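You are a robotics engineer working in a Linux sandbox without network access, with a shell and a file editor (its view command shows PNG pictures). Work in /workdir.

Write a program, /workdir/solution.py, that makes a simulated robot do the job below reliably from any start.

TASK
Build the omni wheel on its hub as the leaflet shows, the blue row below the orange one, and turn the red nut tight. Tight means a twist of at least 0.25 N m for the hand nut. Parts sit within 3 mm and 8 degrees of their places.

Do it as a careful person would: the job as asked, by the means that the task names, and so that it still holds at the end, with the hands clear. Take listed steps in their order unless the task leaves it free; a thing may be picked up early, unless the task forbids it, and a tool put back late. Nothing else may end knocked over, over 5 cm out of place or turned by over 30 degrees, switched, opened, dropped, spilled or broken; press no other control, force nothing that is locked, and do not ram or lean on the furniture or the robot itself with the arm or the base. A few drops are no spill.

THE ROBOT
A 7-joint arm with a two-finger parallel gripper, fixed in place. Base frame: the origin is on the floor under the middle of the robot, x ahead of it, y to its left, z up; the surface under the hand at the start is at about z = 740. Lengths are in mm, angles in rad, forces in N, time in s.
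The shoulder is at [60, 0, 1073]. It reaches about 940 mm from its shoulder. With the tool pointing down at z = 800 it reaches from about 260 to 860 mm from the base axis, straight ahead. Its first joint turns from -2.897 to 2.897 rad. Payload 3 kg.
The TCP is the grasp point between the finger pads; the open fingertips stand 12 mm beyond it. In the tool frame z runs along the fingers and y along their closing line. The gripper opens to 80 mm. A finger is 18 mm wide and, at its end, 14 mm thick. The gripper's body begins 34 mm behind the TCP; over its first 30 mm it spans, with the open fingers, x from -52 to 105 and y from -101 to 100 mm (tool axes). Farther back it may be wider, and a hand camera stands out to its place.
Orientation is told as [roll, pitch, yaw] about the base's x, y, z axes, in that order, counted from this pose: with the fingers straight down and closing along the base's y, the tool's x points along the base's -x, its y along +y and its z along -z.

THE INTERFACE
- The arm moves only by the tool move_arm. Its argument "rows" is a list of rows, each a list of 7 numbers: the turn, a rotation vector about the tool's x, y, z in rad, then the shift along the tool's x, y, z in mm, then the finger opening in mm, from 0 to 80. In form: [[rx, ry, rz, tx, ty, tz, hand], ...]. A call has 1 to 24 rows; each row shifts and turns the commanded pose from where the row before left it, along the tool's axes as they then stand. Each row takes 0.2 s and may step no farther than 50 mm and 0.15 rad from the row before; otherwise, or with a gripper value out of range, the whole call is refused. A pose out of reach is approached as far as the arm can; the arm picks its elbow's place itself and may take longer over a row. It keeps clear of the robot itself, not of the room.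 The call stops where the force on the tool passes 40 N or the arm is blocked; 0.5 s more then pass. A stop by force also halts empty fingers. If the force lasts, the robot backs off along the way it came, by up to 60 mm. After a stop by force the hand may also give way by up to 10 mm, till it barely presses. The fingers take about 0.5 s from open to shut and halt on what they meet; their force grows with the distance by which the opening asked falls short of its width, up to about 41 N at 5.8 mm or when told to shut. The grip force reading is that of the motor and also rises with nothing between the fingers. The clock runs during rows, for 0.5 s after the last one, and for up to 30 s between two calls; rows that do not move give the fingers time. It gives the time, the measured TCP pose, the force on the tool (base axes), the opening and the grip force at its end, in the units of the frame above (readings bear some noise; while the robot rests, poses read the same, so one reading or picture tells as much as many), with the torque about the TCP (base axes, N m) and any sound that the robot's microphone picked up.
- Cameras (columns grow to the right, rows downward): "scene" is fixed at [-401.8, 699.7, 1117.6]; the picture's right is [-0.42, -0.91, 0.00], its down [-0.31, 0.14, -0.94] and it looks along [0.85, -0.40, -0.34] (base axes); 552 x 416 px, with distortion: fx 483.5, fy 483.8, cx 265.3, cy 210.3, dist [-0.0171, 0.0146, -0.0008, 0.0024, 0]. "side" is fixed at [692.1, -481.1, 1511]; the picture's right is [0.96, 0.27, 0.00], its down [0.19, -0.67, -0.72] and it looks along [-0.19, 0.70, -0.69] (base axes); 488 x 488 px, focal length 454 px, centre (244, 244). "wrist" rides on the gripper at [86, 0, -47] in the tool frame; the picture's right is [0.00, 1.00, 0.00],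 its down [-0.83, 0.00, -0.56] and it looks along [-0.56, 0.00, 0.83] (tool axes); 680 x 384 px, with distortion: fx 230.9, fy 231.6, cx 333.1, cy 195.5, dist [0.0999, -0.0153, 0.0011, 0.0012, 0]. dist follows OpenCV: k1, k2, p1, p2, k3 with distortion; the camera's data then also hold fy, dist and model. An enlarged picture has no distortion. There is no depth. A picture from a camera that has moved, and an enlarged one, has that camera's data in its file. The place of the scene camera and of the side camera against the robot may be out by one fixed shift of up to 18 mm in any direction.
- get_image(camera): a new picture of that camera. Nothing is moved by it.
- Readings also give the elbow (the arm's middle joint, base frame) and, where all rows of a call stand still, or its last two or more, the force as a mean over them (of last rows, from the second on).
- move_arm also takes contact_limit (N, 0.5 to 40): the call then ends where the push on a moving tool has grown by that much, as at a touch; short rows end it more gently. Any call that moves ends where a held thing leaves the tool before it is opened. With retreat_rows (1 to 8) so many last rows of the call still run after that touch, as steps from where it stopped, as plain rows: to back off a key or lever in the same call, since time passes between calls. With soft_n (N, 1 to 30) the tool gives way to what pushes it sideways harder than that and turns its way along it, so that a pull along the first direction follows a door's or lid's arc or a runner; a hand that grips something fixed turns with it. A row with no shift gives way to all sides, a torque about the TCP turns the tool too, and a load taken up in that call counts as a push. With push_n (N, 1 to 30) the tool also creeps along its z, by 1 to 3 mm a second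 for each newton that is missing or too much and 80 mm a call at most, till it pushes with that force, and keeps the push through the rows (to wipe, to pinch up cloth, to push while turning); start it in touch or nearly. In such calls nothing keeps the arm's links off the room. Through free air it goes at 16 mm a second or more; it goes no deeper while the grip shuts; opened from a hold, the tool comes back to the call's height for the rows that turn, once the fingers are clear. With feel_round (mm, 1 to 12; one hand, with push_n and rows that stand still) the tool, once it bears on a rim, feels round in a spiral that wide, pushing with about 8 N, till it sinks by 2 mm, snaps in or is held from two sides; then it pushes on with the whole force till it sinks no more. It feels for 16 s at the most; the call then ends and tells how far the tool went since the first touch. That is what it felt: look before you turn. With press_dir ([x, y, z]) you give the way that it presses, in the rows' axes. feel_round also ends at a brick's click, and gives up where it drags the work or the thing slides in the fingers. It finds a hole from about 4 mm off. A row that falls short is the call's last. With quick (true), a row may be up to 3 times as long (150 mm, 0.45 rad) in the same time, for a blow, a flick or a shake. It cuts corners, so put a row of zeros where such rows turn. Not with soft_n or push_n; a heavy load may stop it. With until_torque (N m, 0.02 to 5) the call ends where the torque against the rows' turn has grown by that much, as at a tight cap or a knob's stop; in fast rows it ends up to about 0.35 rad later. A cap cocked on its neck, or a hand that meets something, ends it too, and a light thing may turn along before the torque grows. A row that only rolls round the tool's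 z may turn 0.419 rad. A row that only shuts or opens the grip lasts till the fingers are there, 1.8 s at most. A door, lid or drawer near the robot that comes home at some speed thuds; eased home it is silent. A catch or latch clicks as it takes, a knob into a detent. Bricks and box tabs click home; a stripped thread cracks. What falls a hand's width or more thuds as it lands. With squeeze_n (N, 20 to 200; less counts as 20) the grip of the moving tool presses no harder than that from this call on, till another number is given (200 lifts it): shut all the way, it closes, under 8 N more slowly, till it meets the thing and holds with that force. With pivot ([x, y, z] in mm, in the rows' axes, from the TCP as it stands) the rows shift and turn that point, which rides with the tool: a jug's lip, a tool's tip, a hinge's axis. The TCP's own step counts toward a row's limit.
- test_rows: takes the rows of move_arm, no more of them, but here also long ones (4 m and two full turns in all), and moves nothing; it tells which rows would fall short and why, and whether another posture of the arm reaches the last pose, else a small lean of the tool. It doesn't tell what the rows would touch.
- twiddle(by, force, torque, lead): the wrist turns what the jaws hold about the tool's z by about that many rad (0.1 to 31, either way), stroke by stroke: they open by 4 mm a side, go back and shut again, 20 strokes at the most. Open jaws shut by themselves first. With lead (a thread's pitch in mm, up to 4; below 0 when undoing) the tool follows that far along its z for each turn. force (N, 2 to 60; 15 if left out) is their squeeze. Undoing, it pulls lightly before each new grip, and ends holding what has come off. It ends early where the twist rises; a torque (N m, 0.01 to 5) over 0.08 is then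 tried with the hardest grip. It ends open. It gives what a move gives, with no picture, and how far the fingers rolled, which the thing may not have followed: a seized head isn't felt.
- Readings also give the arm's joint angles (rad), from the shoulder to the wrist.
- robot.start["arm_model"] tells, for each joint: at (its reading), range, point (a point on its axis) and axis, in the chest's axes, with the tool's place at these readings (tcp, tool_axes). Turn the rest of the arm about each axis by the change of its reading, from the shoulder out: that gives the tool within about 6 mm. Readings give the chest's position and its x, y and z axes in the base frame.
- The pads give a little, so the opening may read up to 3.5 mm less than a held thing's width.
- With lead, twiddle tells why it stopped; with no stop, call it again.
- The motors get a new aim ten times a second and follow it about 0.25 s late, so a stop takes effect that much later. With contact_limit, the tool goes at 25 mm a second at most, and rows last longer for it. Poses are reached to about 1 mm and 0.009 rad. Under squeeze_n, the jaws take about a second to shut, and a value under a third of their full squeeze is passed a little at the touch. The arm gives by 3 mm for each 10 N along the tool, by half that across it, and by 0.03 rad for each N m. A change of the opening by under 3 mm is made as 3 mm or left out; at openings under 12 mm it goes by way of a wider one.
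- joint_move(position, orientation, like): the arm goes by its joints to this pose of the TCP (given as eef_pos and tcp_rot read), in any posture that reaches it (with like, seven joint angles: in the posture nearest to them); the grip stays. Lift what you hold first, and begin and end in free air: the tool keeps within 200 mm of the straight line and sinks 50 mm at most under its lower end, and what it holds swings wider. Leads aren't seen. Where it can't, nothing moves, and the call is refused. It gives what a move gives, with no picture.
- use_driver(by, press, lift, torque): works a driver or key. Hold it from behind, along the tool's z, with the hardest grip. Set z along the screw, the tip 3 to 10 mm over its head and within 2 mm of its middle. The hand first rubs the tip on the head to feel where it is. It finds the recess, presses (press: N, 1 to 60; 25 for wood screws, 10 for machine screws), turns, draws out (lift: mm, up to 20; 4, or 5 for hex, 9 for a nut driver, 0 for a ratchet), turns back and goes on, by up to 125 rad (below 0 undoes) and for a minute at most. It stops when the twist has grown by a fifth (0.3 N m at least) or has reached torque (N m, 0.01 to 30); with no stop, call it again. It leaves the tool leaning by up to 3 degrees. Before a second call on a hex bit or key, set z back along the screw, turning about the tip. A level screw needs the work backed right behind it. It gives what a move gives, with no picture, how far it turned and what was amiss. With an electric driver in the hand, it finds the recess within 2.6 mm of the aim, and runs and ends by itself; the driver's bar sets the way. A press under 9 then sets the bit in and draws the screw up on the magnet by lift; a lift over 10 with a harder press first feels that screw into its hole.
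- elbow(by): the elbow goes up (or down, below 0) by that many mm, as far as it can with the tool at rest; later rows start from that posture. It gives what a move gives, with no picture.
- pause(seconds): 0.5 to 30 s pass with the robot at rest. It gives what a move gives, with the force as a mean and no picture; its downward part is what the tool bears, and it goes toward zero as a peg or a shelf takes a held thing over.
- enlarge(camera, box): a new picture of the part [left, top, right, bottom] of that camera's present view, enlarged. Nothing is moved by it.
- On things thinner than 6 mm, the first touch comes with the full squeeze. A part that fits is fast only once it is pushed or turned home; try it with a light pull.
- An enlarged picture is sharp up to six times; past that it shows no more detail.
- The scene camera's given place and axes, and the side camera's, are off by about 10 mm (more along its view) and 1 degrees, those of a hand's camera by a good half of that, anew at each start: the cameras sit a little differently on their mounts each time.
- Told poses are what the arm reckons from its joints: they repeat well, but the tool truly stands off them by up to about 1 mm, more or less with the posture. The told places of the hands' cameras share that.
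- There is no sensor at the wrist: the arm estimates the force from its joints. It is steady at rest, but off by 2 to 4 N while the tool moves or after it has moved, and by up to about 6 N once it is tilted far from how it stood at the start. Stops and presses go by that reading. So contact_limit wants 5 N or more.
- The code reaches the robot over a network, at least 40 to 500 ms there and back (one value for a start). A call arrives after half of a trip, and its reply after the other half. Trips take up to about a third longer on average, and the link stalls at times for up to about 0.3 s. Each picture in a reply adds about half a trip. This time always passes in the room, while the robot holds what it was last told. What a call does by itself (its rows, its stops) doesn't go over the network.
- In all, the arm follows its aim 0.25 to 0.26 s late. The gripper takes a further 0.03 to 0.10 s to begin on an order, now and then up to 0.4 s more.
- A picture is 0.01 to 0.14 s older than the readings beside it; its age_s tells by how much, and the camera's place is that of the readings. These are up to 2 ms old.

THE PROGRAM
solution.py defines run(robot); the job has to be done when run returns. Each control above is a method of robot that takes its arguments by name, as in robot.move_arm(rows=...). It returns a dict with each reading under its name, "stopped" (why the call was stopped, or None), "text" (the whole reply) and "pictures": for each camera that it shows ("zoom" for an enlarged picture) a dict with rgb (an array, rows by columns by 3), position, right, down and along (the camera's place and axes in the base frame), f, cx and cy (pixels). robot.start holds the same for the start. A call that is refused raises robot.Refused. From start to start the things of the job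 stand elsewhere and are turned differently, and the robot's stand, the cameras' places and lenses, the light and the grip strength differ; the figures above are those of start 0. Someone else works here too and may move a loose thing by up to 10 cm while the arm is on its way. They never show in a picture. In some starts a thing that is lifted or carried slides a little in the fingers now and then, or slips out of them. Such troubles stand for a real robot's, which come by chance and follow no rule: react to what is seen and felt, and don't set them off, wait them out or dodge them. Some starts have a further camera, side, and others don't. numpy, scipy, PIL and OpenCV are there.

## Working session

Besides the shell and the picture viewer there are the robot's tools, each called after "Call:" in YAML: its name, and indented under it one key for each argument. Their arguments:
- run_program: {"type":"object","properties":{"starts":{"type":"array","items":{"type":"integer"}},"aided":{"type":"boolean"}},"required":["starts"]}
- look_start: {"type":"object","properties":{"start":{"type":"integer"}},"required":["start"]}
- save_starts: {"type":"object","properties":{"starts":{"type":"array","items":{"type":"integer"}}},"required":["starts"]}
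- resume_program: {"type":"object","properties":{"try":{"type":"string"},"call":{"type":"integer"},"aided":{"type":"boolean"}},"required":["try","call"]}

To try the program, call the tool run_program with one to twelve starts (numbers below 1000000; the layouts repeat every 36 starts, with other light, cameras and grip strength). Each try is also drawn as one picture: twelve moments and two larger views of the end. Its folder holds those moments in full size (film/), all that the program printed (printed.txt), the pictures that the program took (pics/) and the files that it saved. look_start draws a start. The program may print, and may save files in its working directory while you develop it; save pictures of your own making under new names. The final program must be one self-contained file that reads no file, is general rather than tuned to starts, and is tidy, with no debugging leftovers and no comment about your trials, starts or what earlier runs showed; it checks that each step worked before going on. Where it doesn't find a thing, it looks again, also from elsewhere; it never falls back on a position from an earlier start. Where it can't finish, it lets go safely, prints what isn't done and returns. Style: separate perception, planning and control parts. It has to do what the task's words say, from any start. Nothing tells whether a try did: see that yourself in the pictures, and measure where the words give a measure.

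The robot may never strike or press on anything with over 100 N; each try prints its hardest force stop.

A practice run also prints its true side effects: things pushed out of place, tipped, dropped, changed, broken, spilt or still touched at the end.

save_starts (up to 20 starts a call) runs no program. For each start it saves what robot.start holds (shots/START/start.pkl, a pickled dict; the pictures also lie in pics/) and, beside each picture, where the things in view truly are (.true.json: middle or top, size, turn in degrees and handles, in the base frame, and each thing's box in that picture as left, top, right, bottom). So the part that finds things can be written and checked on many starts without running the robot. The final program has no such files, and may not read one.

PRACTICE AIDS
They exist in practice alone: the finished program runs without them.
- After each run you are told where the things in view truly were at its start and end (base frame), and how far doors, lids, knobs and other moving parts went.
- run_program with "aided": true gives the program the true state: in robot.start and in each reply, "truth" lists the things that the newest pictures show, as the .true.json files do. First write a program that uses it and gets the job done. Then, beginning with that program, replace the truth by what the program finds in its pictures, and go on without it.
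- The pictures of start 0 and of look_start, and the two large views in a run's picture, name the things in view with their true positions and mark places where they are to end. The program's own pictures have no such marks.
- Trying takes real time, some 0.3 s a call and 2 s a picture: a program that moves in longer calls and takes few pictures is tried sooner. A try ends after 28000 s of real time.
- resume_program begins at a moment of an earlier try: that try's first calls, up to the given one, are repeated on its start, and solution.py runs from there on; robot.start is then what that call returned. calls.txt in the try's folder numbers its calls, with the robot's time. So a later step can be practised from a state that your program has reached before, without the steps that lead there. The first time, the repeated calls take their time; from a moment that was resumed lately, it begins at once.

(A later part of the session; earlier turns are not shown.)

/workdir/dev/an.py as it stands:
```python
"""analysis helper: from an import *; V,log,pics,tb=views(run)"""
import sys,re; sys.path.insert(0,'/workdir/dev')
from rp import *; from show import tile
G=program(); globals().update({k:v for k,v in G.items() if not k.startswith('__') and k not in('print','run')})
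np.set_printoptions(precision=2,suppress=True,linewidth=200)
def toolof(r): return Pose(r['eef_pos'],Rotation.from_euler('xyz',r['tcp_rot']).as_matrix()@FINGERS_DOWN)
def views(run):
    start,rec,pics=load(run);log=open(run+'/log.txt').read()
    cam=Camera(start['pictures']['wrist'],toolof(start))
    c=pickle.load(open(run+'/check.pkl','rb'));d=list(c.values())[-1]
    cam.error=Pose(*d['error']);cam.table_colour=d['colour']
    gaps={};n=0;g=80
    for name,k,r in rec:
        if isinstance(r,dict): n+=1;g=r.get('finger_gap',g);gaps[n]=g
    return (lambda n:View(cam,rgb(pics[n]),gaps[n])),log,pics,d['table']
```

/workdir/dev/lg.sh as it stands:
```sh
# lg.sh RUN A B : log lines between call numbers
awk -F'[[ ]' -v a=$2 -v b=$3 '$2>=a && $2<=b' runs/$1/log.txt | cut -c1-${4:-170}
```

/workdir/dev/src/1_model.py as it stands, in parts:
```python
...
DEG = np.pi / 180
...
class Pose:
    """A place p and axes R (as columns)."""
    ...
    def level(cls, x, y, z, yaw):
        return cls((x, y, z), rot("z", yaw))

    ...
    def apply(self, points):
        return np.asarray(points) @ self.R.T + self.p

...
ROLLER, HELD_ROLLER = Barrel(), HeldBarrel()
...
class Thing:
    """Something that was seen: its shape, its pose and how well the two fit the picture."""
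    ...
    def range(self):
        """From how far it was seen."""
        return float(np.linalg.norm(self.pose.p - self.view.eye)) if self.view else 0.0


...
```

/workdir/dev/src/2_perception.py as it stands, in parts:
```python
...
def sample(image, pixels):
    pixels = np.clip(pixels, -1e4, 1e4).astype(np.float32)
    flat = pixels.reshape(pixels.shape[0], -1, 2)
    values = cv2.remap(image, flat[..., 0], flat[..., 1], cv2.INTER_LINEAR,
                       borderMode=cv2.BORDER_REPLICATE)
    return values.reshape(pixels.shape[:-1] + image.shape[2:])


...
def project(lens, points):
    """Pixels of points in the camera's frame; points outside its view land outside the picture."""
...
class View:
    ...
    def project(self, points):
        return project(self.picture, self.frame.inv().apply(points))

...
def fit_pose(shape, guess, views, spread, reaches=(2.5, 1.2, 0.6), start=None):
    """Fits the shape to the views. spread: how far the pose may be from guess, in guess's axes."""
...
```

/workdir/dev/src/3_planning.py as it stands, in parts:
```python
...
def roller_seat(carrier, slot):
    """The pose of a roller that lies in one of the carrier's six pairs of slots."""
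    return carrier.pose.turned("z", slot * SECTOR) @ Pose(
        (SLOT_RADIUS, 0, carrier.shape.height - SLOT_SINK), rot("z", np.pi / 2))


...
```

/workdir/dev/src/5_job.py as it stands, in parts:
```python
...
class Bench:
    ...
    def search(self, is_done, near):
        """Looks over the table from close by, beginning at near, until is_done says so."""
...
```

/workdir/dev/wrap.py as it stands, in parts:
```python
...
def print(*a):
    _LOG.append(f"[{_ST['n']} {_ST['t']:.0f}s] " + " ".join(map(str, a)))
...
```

View /workdir/dev/m.png

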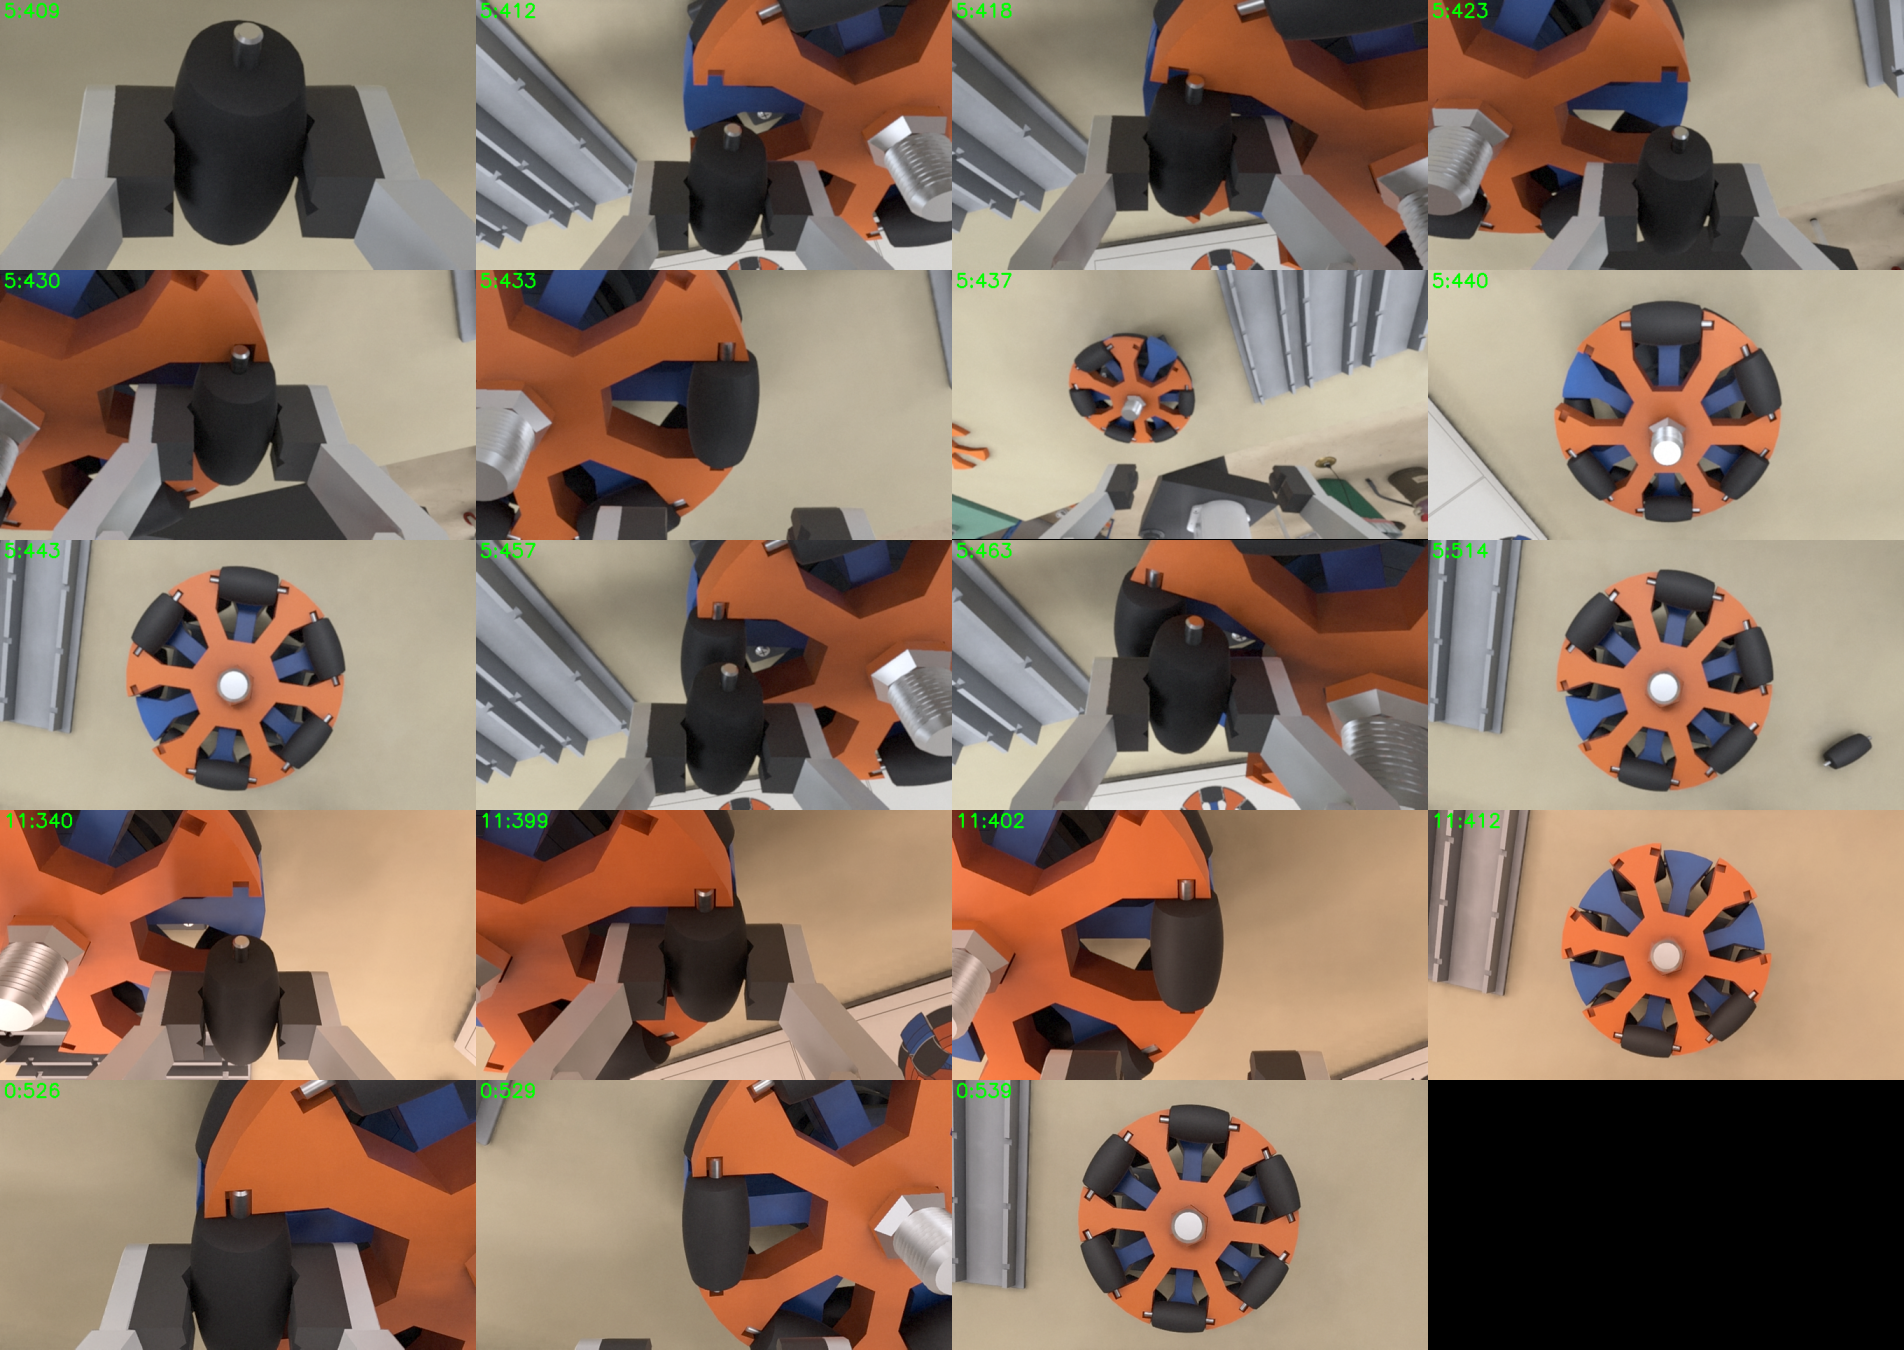

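```bash
cd /workdir; for s in 5 11 0 27 25 6; do grep -h "calib\|press\|] hub" runs/019_start$s/log.txt | cut -c1-170 | tail -5; done; cat > dev/t23.py <<'E'
from an import *
def chroma(view,carrier,slot):
    seat=roller_seat(carrier,slot);out=[]
    for end in (1,-1):
        def col(x,ys,z):
            pts=seat.apply([[end*xx,y,z] for xx in x for y in ys]);c=sample(view.colour,view.project(pts))+.02
            return np.log(c[:,0]/c[:,2]).mean()
        out.append(col((21,21.7,22.4),(-.8,0,.8),1.8)/col((21,22,23),(4.3,5.,5.7),2.7))
    return out
if __name__=='__main__':
  for s in (5,11,0,27,25,6):
    V,log,pics,tb=views(f'runs/019_start{s}')
    for m in re.finditer(r'\[(\d+) \d+s\] ONHUB (\w+Carrier) \[([-\d. ]+)\] yaw ([-\d.]+)',log):
        n=int(m[1]);
        if s==25 and n>700: break
        c=Thing(G['_SHAPES'][m[2]],Pose.level(*np.array(m[3].split(),float),float(m[4])*DEG));v=V(n)
        o=[]
        for k in range(6):
            f=fit_pose(ROLLER,roller_seat(c,k),[v],(10,10,.02,.01,.001,.3))
            o.append('%5.2f %5.2f q%.2f'%(*chroma(v,c,k),f.quality))
        print(s,n,m[2][:4],' | '.join(o))
E
python dev/t23.py
```

```text
[24 37s] calib 4 blueCover [ 20.5 469.5 740. ] yaw 30.8 tilt 0.0 q 0.00 err [-12.5  -0.   -2.4] [  4.8   4.7 -14.6] res 0.6 colour [170. 160. 134.]
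[27 44s] press True [ 20.9 469.6 761.4] [0.8, 0.8, 7.1]
[28 45s] calib 4 blueCover [ 20.5 469.5 740.8] yaw 30.9 tilt 0.0 q 0.00 err [-12.5   0.4  -3.1] [  4.8   4.9 -14.9] res 0.6 colour [170. 160. 134.]
[32 53s] hub [434.9 308.  774.7] yaw 16.1 tilt 0.0 q 0.99 | base [436.8 307.7 740.8] yaw 40.6 tilt 0.0 q 0.90
[35 56s] hub [435.1 308.3 774.7] yaw 16.0 tilt 0.0 q 0.99 | base [436.8 307.7 740.8] yaw 40.6 tilt 0.0 q 0.90
[24 38s] calib 4 blueCarrier [503.9 -15.7 740. ] yaw 35.7 tilt 0.0 q 0.00 err [ 0.7 -1.4 -2.6] [-0.8  2.6  0.9] res 0.2 colour [189. 143. 102.]
[28 49s] press True [504.2 -15.1 766.2] [-1.9, 2.6, 7.2]
[29 50s] calib 4 blueCarrier [503.9 -15.7 740.6] yaw 35.7 tilt 0.0 q 0.00 err [ 0.7 -1.  -3.1] [-0.8  2.6  0.8] res 0.1 colour [189. 143. 102.]
[33 58s] hub [624.7 -39.4 774.5] yaw 29.8 tilt 0.0 q 0.96 | base [624.6 -39.2 740.6] yaw 0.0 tilt 0.0 q 0.93
[36 62s] hub [624.5 -39.2 774.5] yaw 29.5 tilt 0.0 q 0.97 | base [624.6 -39.2 740.6] yaw 0.0 tilt 0.0 q 0.93
[24 44s] calib 4 blueCarrier [268.7 332.9 740. ] yaw 56.2 tilt 0.0 q 0.00 err [ 1.2 -3.4 16.5] [10.4  3.2  0. ] res 0.1 colour [179. 156. 123.]
[27 53s] press True [268.3 333.4 766.5] [-1.5, 0.2, 8.3]
[28 54s] calib 4 blueCarrier [268.7 332.9 740.9] yaw 56.2 tilt 0.0 q 0.00 err [ 1.2 -2.9 15.8] [10.4  3.3  0. ] res 0.1 colour [179. 156. 123.]
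[32 63s] hub [506.  307.8 774.8] yaw 15.3 tilt 0.0 q 0.97 | base [506.5 306.5 740.9] yaw 40.6 tilt 0.0 q 0.96
[35 68s] hub [505.6 307.8 774.8] yaw 14.9 tilt 0.0 q 0.97 | base [506.5 306.5 740.9] yaw 40.6 tilt 0.0 q 0.96
[49 76s] calib 4 blueCarrier [228.4 465.6 740. ] yaw 44.8 tilt 0.0 q 0.00 err [3.8 1.4 5.8] [-1.1 -3.3 -8.7] res 0.3 colour [175. 164. 129.]
[52 83s] press True [228.2 465.1 766.3] [1.6, -2.3, 6.0]
[53 84s] calib 4 blueCarrier [228.4 465.6 740.7] yaw 44.8 tilt 0.0 q 0.00 err [3.8 1.8 5.2] [-1.2 -3.3 -8.7] res 0.4 colour [175. 164. 129.]
[57 93s] hub [505.4 377.9 774.6] yaw 15.6 tilt 0.0 q 0.97 | base [505.4 377.9 740.7] yaw 40.6 tilt 0.0 q 0.93
[60 96s] hub [505.4 377.4 774.6] yaw 15.6 tilt 0.0 q 0.97 | base [505.4 377.9 740.7] yaw 40.6 tilt 0.0 q 0.93
[24 41s] calib 4 blueCarrier [528.2 138.  740. ] yaw 38.0 tilt 0.0 q 0.00 err [-2.5  4.9  3.6] [-2.5 -2.9  1.8] res 0.1 colour [157. 148. 122.]
[28 53s] press True [528.  137.8 766. ] [-1.0, 0.0, 7.7]
[29 54s] calib 4 blueCarrier [528.2 138.  740.4] yaw 38.0 tilt 0.0 q 0.00 err [-2.5  5.1  3.3] [-2.5 -2.9  1.9] res 0.1 colour [157. 148. 122.]
[33 63s] hub [675.2 -40.2 774.3] yaw -30.2 tilt 0.0 q 0.92 | base [676.7 -42.2 740.4] yaw 0.0 tilt 0.0 q 0.92
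[36 68s] hub [675.  -40.1 774.3] yaw -29.7 tilt 0.0 q 0.99 | base [676.7 -42.2 740.4] yaw 0.0 tilt 0.0 q 0.92
[24 49s] calib 4 blueCarrier [357.6 482.  740. ] yaw 7.6 tilt 0.0 q 0.00 err [-3.  -2.   8.6] [-6.8 -2.3 -0.1] res 0.1 colour [195. 177. 139.]
[27 59s] press True [357.8 482.5 766.5] [-1.7, -0.8, 7.8]
[28 60s] calib 4 blueCarrier [357.6 482.  740.9] yaw 7.6 tilt 0.0 q 0.00 err [-3.  -1.5  7.9] [-6.9 -2.3 -0.1] res 0.1 colour [195. 177. 139.]
[32 68s] hub [540.7 413.8 774.8] yaw 14.9 tilt 0.1 q 0.96 | base [542.4 412.8 740.9] yaw 40.6 tilt 0.0 q 0.96
[35 74s] hub [540.7 413.5 774.8] yaw 14.7 tilt 0.0 q 0.97 | base [542.4 412.8 740.9] yaw 40.6 tilt 0.0 q 0.96
5 94 blue  0.92  0.93 q0.08 |  0.92  0.93 q0.08 |  0.87  1.01 q0.10 |  0.76  0.79 q0.08 |  0.84  0.80 q0.16 |  0.84  0.81 q0.10
5 244 blue  0.19  0.21 q0.69 |  0.26  0.28 q0.71 |  0.25  0.24 q0.68 |  0.26  0.29 q0.77 |  0.28  0.29 q0.64 |  0.24  0.24 q0.76
5 303 oran  0.83  0.96 q0.16 |  0.89  1.01 q0.13 |  0.77  0.92 q0.13 |  0.85  0.79 q0.14 |  0.79  0.79 q0.07 |  0.88  0.85 q0.11
5 443 oran  0.04  0.08 q0.69 | -0.22  0.03 q0.61 | -0.25 -0.19 q0.50 | -0.27 -0.22 q0.43 | -0.21 -0.29 q0.47 |  0.91  0.84 q0.17
5 514 oran -0.04  0.11 q0.57 | -0.21 -0.03 q0.58 | -0.23 -0.18 q0.59 | -0.24 -0.24 q0.48 | -0.24 -0.33 q0.51 |  0.86  0.82 q0.18
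5 538 oran -0.10  0.03 q0.56 | -0.19 -0.13 q0.63 | -0.23 -0.11 q0.57 | -0.29 -0.26 q0.51 |  0.74  0.75 q0.16 |  0.87  0.80 q0.18
5 590 oran -0.03  0.06 q0.53 | -0.20 -0.08 q0.63 | -0.25 -0.17 q0.62 | -0.26 -0.25 q0.47 | -0.26 -0.33 q0.47 | -0.16 -0.23 q0.61
11 122 blue  0.95  0.87 q0.13 |  0.82  0.82 q0.07 |  0.82  0.85 q0.03 |  0.75  0.84 q0.10 |  0.90  0.80 q0.13 |  0.94  0.90 q0.10
11 271 blue  0.27  0.21 q0.71 |  0.28  0.29 q0.78 |  0.32  0.30 q0.82 |  0.33  0.32 q0.73 |  0.27  0.31 q0.73 |  0.21  0.24 q0.82
11 326 oran  0.87  1.01 q0.14 |  1.01  1.09 q0.12 |  0.85  0.97 q0.17 |  0.76  0.90 q0.12 |  0.91  0.77 q0.11 |  0.96  0.94 q0.13
11 359 oran  0.86  0.95 q0.16 |  0.97  1.03 q0.14 |  0.78  0.92 q0.12 |  0.84  0.89 q0.11 |  0.88  0.78 q0.14 |  0.94  0.87 q0.18
11 412 oran -0.22 -0.21 q0.56 | -0.29 -0.24 q0.60 |  0.80  0.96 q0.17 |  0.84  0.91 q0.11 |  0.88  0.73 q0.17 |  0.99  0.84 q0.18
11 437 oran -0.20 -0.21 q0.54 |  0.97  1.04 q0.20 |  0.79  0.89 q0.12 |  0.89  0.85 q0.12 |  0.85  0.77 q0.12 |  0.93  0.88 q0.13
11 609 oran -0.18 -0.19 q0.59 | -0.28 -0.22 q0.59 | -0.14 -0.07 q0.58 | -0.30 -0.32 q0.50 | -0.31 -0.42 q0.41 |  0.01 -0.26 q0.60
0 127 blue  0.89  0.82 q0.14 |  0.90  0.88 q0.08 |  0.84  0.90 q0.13 |  0.80  0.81 q0.09 |  0.81  0.86 q0.16 |  0.86  0.76 q0.12
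0 293 blue  0.20  0.22 q0.74 |  0.25  0.22 q0.74 |  0.27  0.27 q0.70 |  0.31  0.31 q0.74 |  0.28  0.30 q0.77 |  0.25  0.28 q0.73
0 364 oran  0.87  0.91 q0.18 |  0.89  0.97 q0.09 |  0.79  0.91 q0.14 |  0.80  0.79 q0.10 |  0.76  0.74 q0.12 |  0.91  0.86 q0.22
0 539 oran -0.13 -0.08 q0.58 | -0.24 -0.17 q0.62 | -0.23 -0.13 q0.61 | -0.30 -0.22 q0.58 | -0.20 -0.31 q0.42 | -0.16 -0.23 q0.58
0 563 oran -0.12  0.05 q0.58 | -0.18 -0.13 q0.66 | -0.21 -0.16 q0.60 | -0.27 -0.24 q0.60 | -0.22 -0.32 q0.48 |  0.92  0.83 q0.19
0 592 oran -0.14  0.00 q0.58 | -0.25 -0.17 q0.59 | -0.24 -0.15 q0.57 | -0.30 -0.23 q0.59 | -0.25 -0.36 q0.46 | -0.16 -0.25 q0.61
27 136 blue  1.03  0.93 q0.12 |  0.97  1.00 q0.19 |  0.84  0.95 q0.12 |  0.84  0.75 q0.12 |  0.81  0.78 q0.08 |  0.93  0.80 q0.10
27 304 blue  0.22  0.22 q0.80 |  0.26  0.24 q0.74 |  0.29  0.26 q0.79 |  0.28  0.29 q0.80 |  0.26  0.29 q0.77 |  0.27  0.30 q0.74
27 362 oran  0.93  1.05 q0.12 |  0.93  1.00 q0.21 |  0.75  0.90 q0.13 |  0.82  0.84 q0.17 |  0.77  0.66 q0.13 |  0.93  0.91 q0.18
27 505 oran -0.14 -0.16 q0.62 | -0.24 -0.20 q0.62 | -0.21 -0.06 q0.53 | -0.19 -0.09 q0.50 |  0.88  0.75 q0.13 |  0.96  0.81 q0.20
27 585 oran -0.11 -0.08 q0.59 | -0.24 -0.17 q0.62 | -0.19 -0.10 q0.57 | -0.01 -0.01 q0.52 | -0.25 -0.24 q0.49 | -0.12 -0.26 q0.61
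25 127 blue  0.93  0.90 q0.11 |  0.82  0.93 q0.27 |  0.83  0.77 q0.17 |  0.85  0.86 q0.10 |  0.88  0.80 q0.07 |  0.97  0.92 q0.14
25 272 blue  0.28  0.24 q0.72 |  0.27  0.26 q0.73 |  0.30  0.29 q0.73 |  0.27  0.30 q0.81 |  0.25  0.26 q0.48 |  0.25  0.20 q0.71
25 329 oran  0.84  0.89 q0.16 |  0.94  0.95 q0.49 |  0.80  0.79 q0.18 |  0.76  0.75 q0.20 |  0.75  0.74 q0.14 |  0.94  0.83 q0.18
25 536 oran -0.14 -0.16 q0.60 | -0.23 -0.22 q0.61 | -0.21 -0.17 q0.48 | -0.13 -0.19 q0.42 |  0.78  0.83 q0.08 |  0.88  0.76 q0.21
25 553 oran -0.15 -0.14 q0.67 | -0.24 -0.24 q0.63 | -0.22 -0.16 q0.57 | -0.18 -0.24 q0.42 |  0.77  0.73 q0.14 |  0.92  0.81 q0.10
25 669 oran -0.04 -0.14 q0.62 | -0.22 -0.18 q0.63 | -0.23 -0.12 q0.63 | -0.21 -0.23 q0.42 | -0.26 -0.34 q0.43 |  0.90  0.83 q0.12
25 681 oran -0.05 -0.14 q0.62 | -0.25 -0.20 q0.60 | -0.22 -0.16 q0.64 | -0.20 -0.22 q0.43 | -0.26 -0.35 q0.44 |  0.89  0.83 q0.13
6 136 blue  0.93  0.96 q0.13 |  0.94  0.86 q0.02 |  0.85  0.91 q0.19 |  0.74  0.88 q0.12 |  0.76  0.82 q0.12 |  0.87  0.76 q0.16
6 287 blue  0.23  0.24 q0.73 |  0.25  0.23 q0.73 |  0.26  0.26 q0.71 |  0.32  0.39 q0.76 |  0.29  0.32 q0.80 |  0.26  0.28 q0.81
6 356 oran  0.92  0.98 q0.17 |  0.97  1.03 q0.14 |  0.79  0.93 q0.16 |  0.72  0.91 q0.12 |  0.81  0.73 q0.12 |  0.97  0.88 q0.17
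6 509 oran -0.20 -0.08 q0.56 | -0.28 -0.22 q0.58 | -0.18 -0.20 q0.57 | -0.22 -0.27 q0.57 | -0.30 -0.36 q0.44 | -0.18 -0.30 q0.61
```

```bash
cd /workdir; python - <<'E'
import re,numpy as np
for s in (5,11,0,27,25,6):
    L=open(f'runs/019_start{s}/log.txt').read().split('\n');k=0;o=[]
    for l in L:
        if 'measured' in l: what=l.split('measured')[1].split()[0]
        if 'picked' in l: k=0
        m=re.search(r'\[(\d+) .*held \[.*moved \[(.*)\] turn \[(.*)\] q (.*)',l)
        if m:
            k+=1;d=np.array(m[2].split(),float);t=np.array(m[3].split(),float)
            if np.linalg.norm(d)>(1.3 if k==1 else .6) or abs(t).max()>1.2 or float(m[4])<.55: print(s,m[1],what,k,d,t,m[4])
E
sh dev/lg.sh 019_start5 592 640;echo; sh dev/lg.sh 019_start0 318 345; echo; sh dev/lg.sh 019_start27 0 50;sh dev/lg.sh 019_start27 485 515; echo; sh dev/lg.sh 019_start6 550 590
```

```text
5 76 blueCarrier 1 [-0.5 -0.3 -0.3] [ 0.1  0.1 -1.3] 0.84
5 157 roller 2 [-0.4  0.1  0.6] [-0.   0.6 -0.3] 0.71
5 228 roller 1 [ 1.5 -0.4 -0.8] [-0.   2.7 -0.5] 0.96
5 342 roller 2 [ 2.  -0.4 -1.2] [-0.   1.5 -0.2] 0.68
5 412 roller 2 [ 2.3 -0.4 -1.3] [-0.   1.6 -0.2] 0.70
5 423 roller 3 [-3.1  0.4  2.1] [ 0.  -1.   0.3] 0.62
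5 457 roller 2 [ 0.7 -0.1 -0.3] [ 0.   0.5 -0. ] 0.63
5 603 orangeCover 1 [ 0.7 -0.3 -0.1] [-0.5 -0.1 -1.8] 0.65
5 649 nut 1 [ 0.1 -0.3  0.1] [-0.3 -0.1 -0.5] 0.49
5 652 nut 2 [-0.5  0.   0.4] [ 0.1 -0.9  0.4] 0.62
11 137 roller 2 [-0.  -0.   3.2] [-0.1 -4.3  0.8] 0.73
11 370 roller 1 [-0.   0.3  0.2] [-0.  -1.5 -0.2] 0.97
11 500 roller 2 [-0.4 -0.   2.4] [-0.  -0.2  0.3] 0.84
11 620 orangeCover 1 [-2.4  0.3  0.3] [ 0.1 -0.2  0.1] 0.55
11 650 nut 1 [ 0.4  0.3 -0. ] [ 0.1 -1.4  0.5] 0.59
11 653 nut 2 [-1.   0.   0.3] [-0.2  1.   0.3] 0.70
0 152 roller 3 [-0.3 -0.   2.9] [ 0.   0.9 -0.1] 0.97
0 254 roller 2 [0.2 0.  1.3] [-0.   0.  -0.3] 0.92
0 429 roller 2 [-0.4 -0.1  2.4] [ 0.   0.2 -0.2] 0.79
0 603 orangeCover 1 [-1.3 -0.1  0.2] [ 0.1  0.  -0.3] 0.57
0 633 nut 1 [-0.4 -0.   0.2] [ 0.1 -0.7 -0.1] 0.48
27 150 roller 2 [-0.2 -0.   1.3] [ 0.   0.2 -0.3] 0.76
27 194 roller 2 [0.1 0.  2. ] [ 0.   0.4 -0.2] 0.92
27 215 roller 1 [-0.5 -0.1  0.2] [-0.  -1.3  0.6] 0.74
27 315 blueCover 1 [ 0.3 -0.2 -0.6] [ 0.5 -0.3 -1.4] 0.79
27 519 roller 2 [-0.2 -0.1  3. ] [ 0.  -0.1 -0.7] 0.82
27 648 nut 2 [-0.6 -0.1  0.3] [ 0.  -0.4 -0.4] 0.70
25 253 roller 1 [ 0.8 -0.1 -0.1] [-0.  -2.1 -0. ] 0.92
25 716 roller 1 [ 0.5 -0.1  0.3] [-0.  -1.7  0.2] 0.82
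6 198 roller 1 [-0.3  0.3  3.3] [ 0.  -0.9 -0.2] 0.82
6 370 roller 2 [ 0.1 -0.1  0.8] [-0.1  0.5  0.1] 0.96
6 600 nut 1 [0.4 0.2 0.3] [ 0.  -0.3 -0.1] 0.51
[596 660s]  measured orangeCover [179.3 649.7 741. ] yaw 51.2 tilt 0.1 q 0.74
[600 665s]   feel short 0.8 [179.1 649.  755.2] [-0.9, -2.4, -2.0]
[602 668s]  picked final=True gap 57.2 open 74 tilt 0 hand [ 0.   0.  14.5] yaw -150
[603 668s]   held [ 0.2 -0.3 14.4] moved [ 0.7 -0.3 -0.1] turn [-0.5 -0.1 -1.8] q 0.65
[605 672s]   stop: stopped in row 7: the held thing left the tool; the commanded pose is now the measured one [303.4, 483.3, 859.3] [-1.5, 0.8, -0.1] 0.0
[605 672s] Trying again: a move was cut short (stopped in row 7: the held thing left the tool; the commanded pose is now the measured one).
[616 679s]  measured orangeCover [271.4 527.8 741.3] yaw 30.8 tilt 0.1 q 0.76
[618 682s]   feel short 1.0 [272.1 527.7 756.5] [-1.7, -0.4, 1.5]
[620 685s]  picked final=True gap 57.0 open 74 tilt 0 hand [ 0.   0.  14.5] yaw -150
[621 685s]   held [-0.  -0.3 15.3] moved [-0.2 -0.3  0. ] turn [-0.1 -0.1 -1.2] q 0.67
[624 689s]   held [-0.  -0.4 15.2] moved [ 0.  -0.  -0.1] turn [ 0.1  0.  -0. ] q 0.72
[627 694s]   feel short 0.9 [434.9 308.3 836.3] [-0.3, -0.8, -0.5]
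[629 696s]   feel short 0.9 [435.2 308.4 827.6] [-2.8, -2.7, 0.4]
[631 699s]  released orangeCover [435.3 308.  812.4] yaw -13.9 tilt 0.2 q 0.00
[637 705s] ONHUB orangeCover [435.6 308.5 812.1] yaw -13.9 tilt 0.1 q 0.84 dz 0.6 dyaw 0.2
[637 705s] STEP 8 the red nut cpu 91

[321 476s] ONHUB blueCover [505.7 307.8 788.7] yaw 17.8 tilt 0.1 q 0.93 dz 0.4 dyaw 0.0
[321 476s] STEP 5 the orange carrier cpu 53
[327 482s]  measured orangeCarrier [398.1 481.8 740.8] yaw 44.3 tilt 0.0 q 0.83
[329 486s]   feel short 0.9 [397.9 481.1 757.2] [-0.1, 1.2, -0.5]
[331 489s]   stop: stopped in row 4: the held thing left the tool; the commanded pose is now the measured one [398.5, 480.9, 801.9] [1.4, 0.9, -0.2] 4.9
[331 489s] Trying again: a move was cut short (stopped in row 4: the held thing left the tool; the commanded pose is now the measured one).
[342 500s]  measured orangeCarrier [400.6 481.6 741.3] yaw 44.2 tilt 0.0 q 0.78
[344 504s]   feel short 0.6 [400.7 481.2 757.7] [0.1, 1.0, 0.3]

[0 0s] STEP 0 finding the parts cpu 1
[8 11s] leaflet [ 814.6  289.6  740.   468.2  616.   740.   969.   453.4 1010. ]
[24 36s] Trying again: the camera couldn't be calibrated.
[33 50s] leaflet [ 477.4  620.8  740.   822.9  293.4  740.   616.5  767.6 1010. ]
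[49 76s] calib 4 blueCarrier [228.4 465.6 740. ] yaw 44.8 tilt 0.0 q 0.00 err [3.8 1.4 5.8] [-1.1 -3.3 -8.7] res 0.3 colour [175. 164. 129.]
[490 564s]  measured roller [464.  553.3 751.4] yaw 44.6 tilt 3.7 q 0.93
[492 568s]   feel short 1.5 [464.9 554.8 758. ] [1.1, 1.7, -0.9]
[494 570s]   stop: stopped in row 4: the held thing left the tool; the commanded pose is now the measured one [464.2, 554.0, 802.7] [0.9, -0.8, -0.3] 0.0
[494 570s] Trying again: a move was cut short (stopped in row 4: the held thing left the tool; the commanded pose is now the measured one).
[505 580s] ONHUB orangeCarrier [505.7 376.9 797.5] yaw 45.7 tilt 0.1 q 0.87 dz -0.3 dyaw -0.1
[505 580s] SEAT True off [ 0.2  0.1 -0. ] axle [0.1 0. ] q 0.60
[505 580s] SEAT True off [ 1.4 -0.2  0. ] axle [ 0.4 -0. ] q 0.64
[505 580s] SEAT True off [ 0.7 -0.7 -0. ] axle [ 0.7 -0. ] q 0.53
[505 580s] SEAT True off [ 0.8 -0.6 -0. ] axle [1.4 0. ] q 0.51
[505 580s] strays 
[511 586s]  measured roller [463.5 553.2 751.5] yaw 43.6 tilt 1.9 q 0.92
[513 589s]   feel short 0.9 [462.9 553.6 757.9] [0.6, -1.4, -0.8]
[515 592s]  picked final=True gap 20.3 open 34 tilt 2 hand [0. 0. 6.] yaw 180

[550 897s]  released orangeCover [540.3 413.1 811.5] yaw -14.9 tilt 0.3 q 0.00
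[556 904s] ONHUB orangeCover [540.3 413.2 811.4] yaw -14.9 tilt 0.3 q 0.86 dz -0.2 dyaw -0.1
[556 904s] STEP 8 the red nut cpu 70
[562 914s]  measured nut [927.9 159.9 740.8] yaw -4.9 tilt 0.0 q 0.97
[564 919s]   feel short 0.5 [918.5 158.5 758.2] [-1.9, 2.4, 3.1]
[566 923s]   stop: stopped in row 4: the held thing left the tool; the commanded pose is now the measured one [918.9, 158.5, 803.4] [-0.4, 0.9, 2.1] 0.0
[566 923s] Trying again: a move was cut short (stopped in row 4: the held thing left the tool; the commanded pose is now the measured one).
[577 936s]  measured nut [913.9 165.4 740.7] yaw -3.1 tilt 0.0 q 0.94
[579 941s]   feel short 0.7 [907.8 164.  757.6] [-0.9, 0.9, 2.2]
[581 944s]  picked final=False gap 42.1 open 57 tilt 30 hand [-6.4 -1.7 17.5] yaw 15
[584 952s]   feel short 0.5 [759.2  47.5 758. ] [0.1, 1.4, 2.6]
[586 955s]  released nut [760.9  41.2 740.9] yaw -90.1 tilt 0.1 q 0.00
```

```bash
cd /workdir; sed -n 312,385p dev/src/2_perception.py; grep -n "HUB_BASE\|RACK_FLOOR\|\.floor(" dev/src/*.py | cut -c1-150
```

```text
    if what == "orange":
        return ramp(warm, 0.12, 0.22) * ramp(b / g, 1.05, 0.85)
    if what == "red":
        return ramp(warm, 0.25, 0.38) * ramp(b / g, 0.7, 0.9)
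    if what == "black":
        return ramp(np.maximum(np.maximum(r, g), b), 0.52, 0.26)
    neutral = ramp(cold, 0.36, 0.28) * ramp(warm, -0.16, -0.1)
    if what == "charcoal":
        return ramp((r + g + b) / 3, 0.68, 0.5) * ramp(cold, -0.02, 0.04) * neutral
    return ramp(cold, 0.05, 0.11) * neutral * ramp(g, 0.3, 0.45)    # light grey


def match_outline(view, scene, what, rings, z, period, least, cell=2.0, band=8.0):
    """Level poses, best first, at which the outline is filled with the material and rimmed by none."""
    radius = np.linalg.norm(rings[0], axis=1).max()
    span = np.arange(-1.6, 1.6, cell / (view.eye[2] - z)) * (view.eye[2] - z)
    points = np.dstack([*np.meshgrid(span + view.eye[0], span + view.eye[1]),
                        np.full((len(span),) * 2, z)])
    pixels = view.project(points)
    clear = view.clear.copy()
    if scene.leaflet is not None:
        view.blank(clear, scene.leaflet.corners)
    valid = sample(clear, pixels) * (np.linalg.norm(points - view.eye, axis=2) < 2 * (view.eye[2] - z))
    rows, columns = np.flatnonzero(valid.any(1)), np.flatnonzero(valid.any(0))
    if len(rows) < 5 or len(columns) < 5:
        return []
    crop = np.s_[rows[0]:rows[-1] + 1, columns[0]:columns[-1] + 1]
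    points, valid = points[crop], valid[crop].astype(np.float32)
    image = sample(evidence(view, what), pixels[crop])
    filled, empty = image * valid, (1 - image) * valid + 0.5 * (1 - valid)
    half = int((radius + band) / cell) + 3
    angles = np.linspace(0, period, max(1, int(period * radius / cell / 2.5)), endpoint=False)
    scores = []
    for angle in angles:
        inside = np.zeros((2 * half + 1,) * 2, np.uint8)
        cv2.fillPoly(inside, [np.int32((turn_outline(ring, angle) / cell + half) * 16)
                              for ring in rings], 1, shift=4)
        away = cv2.distanceTransform(1 - inside, cv2.DIST_L2, 3) * cell
        rim = ((away > 1.2 * cell) & (away <= band + cell)).astype(np.float32)
        core = cv2.erode(inside, np.ones((3, 3), np.uint8)).astype(np.float32)
        scores.append(cv2.filter2D(filled, -1, core / core.sum(), borderType=cv2.BORDER_CONSTANT)
                      * cv2.filter2D(empty, -1, rim / rim.sum(), borderType=cv2.BORDER_CONSTANT))
    score, turn = np.max(scores, 0), np.argmax(scores, 0)
    found = []
    while score.max() > least and len(found) < 25:
        spot = np.unravel_index(np.argmax(score), score.shape)
        found.append((float(score[spot]), Pose(points[spot], rot("z", angles[turn[spot]]))))
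        score[np.linalg.norm(points - points[spot], axis=2) < 0.85 * radius] = 0
    return found


def distinct(things, distance):
    """The best of each group of things that lie within distance of each other."""
    kept = []
    for thing in sorted(things, key=lambda thing: -thing.quality):
        if all(flat_distance(thing.pose.p, other.pose.p) > distance for other in kept):
            kept.append(thing)
    return kept


def standing(pose, z):
    return Pose([*pose.p[:2], z], pose.R)


def is_on_bench(thing, scene):
    """Whether the table, or the rack or the hub's base on it, shows round the thing."""
    if any(fixture is not None and flat_distance(thing.pose.p, fixture.pose.p) < fixture.shape.radius
           for fixture in (scene.rack, scene.base)):
        return True
    ring = thing.pose.p + at_height(regular(36, thing.shape.radius + 15), -thing.shape.rest)
    colours = sample(thing.view.colour, thing.view.project(ring)) + 0.02
    table = (np.ptp(np.log(colours), axis=1) < 0.16) & (colours.mean(1) > 0.4)
    return table.mean() > 0.3 and 150 < flat_distance(thing.pose.p, SHOULDER) < 1050

dev/src/1_model.py:280:HUB_BASE = Prism([rectangle(44.5, 59.5)], 6.0, "dark", [extrude(rectangle(45, 60), 0, 6.5)], np.pi)
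dev/src/1_model.py:281:RAIL_PLACES, RACK_FLOOR = (-90, -45, -22.5, 22.5, 45, 90), 4.0
dev/src/1_model.py:284:             + [extrude(rectangle(96, 96), 0, RACK_FLOOR)], np.pi, wall=17.0, spacing=8.0)
dev/src/1_model.py:337:        for fixture, height in ((self.rack, RACK_FLOOR), (self.base, HUB_BASE.height)):
dev/src/2_perception.py:416:    return [locate_flat(Thing(NUT, standing(pose, scene.floor(pose.p))), [view], 6.0)
dev/src/2_perception.py:453:    drop = scene.floor(best.pose.p) + ROLLER.rest - best.pose.p[2]
dev/src/2_perception.py:466:        rough = Thing(ROLLER, standing(pose, scene.floor(pose.p) + ROLLER.rest), view=view)
dev/src/2_perception.py:595:    rings = HUB_BASE.rings + [regular(12, 26.0)]
dev/src/2_perception.py:596:    found = [Thing(HUB_BASE, standing(pose, scene.table), score, view) for view in views
```

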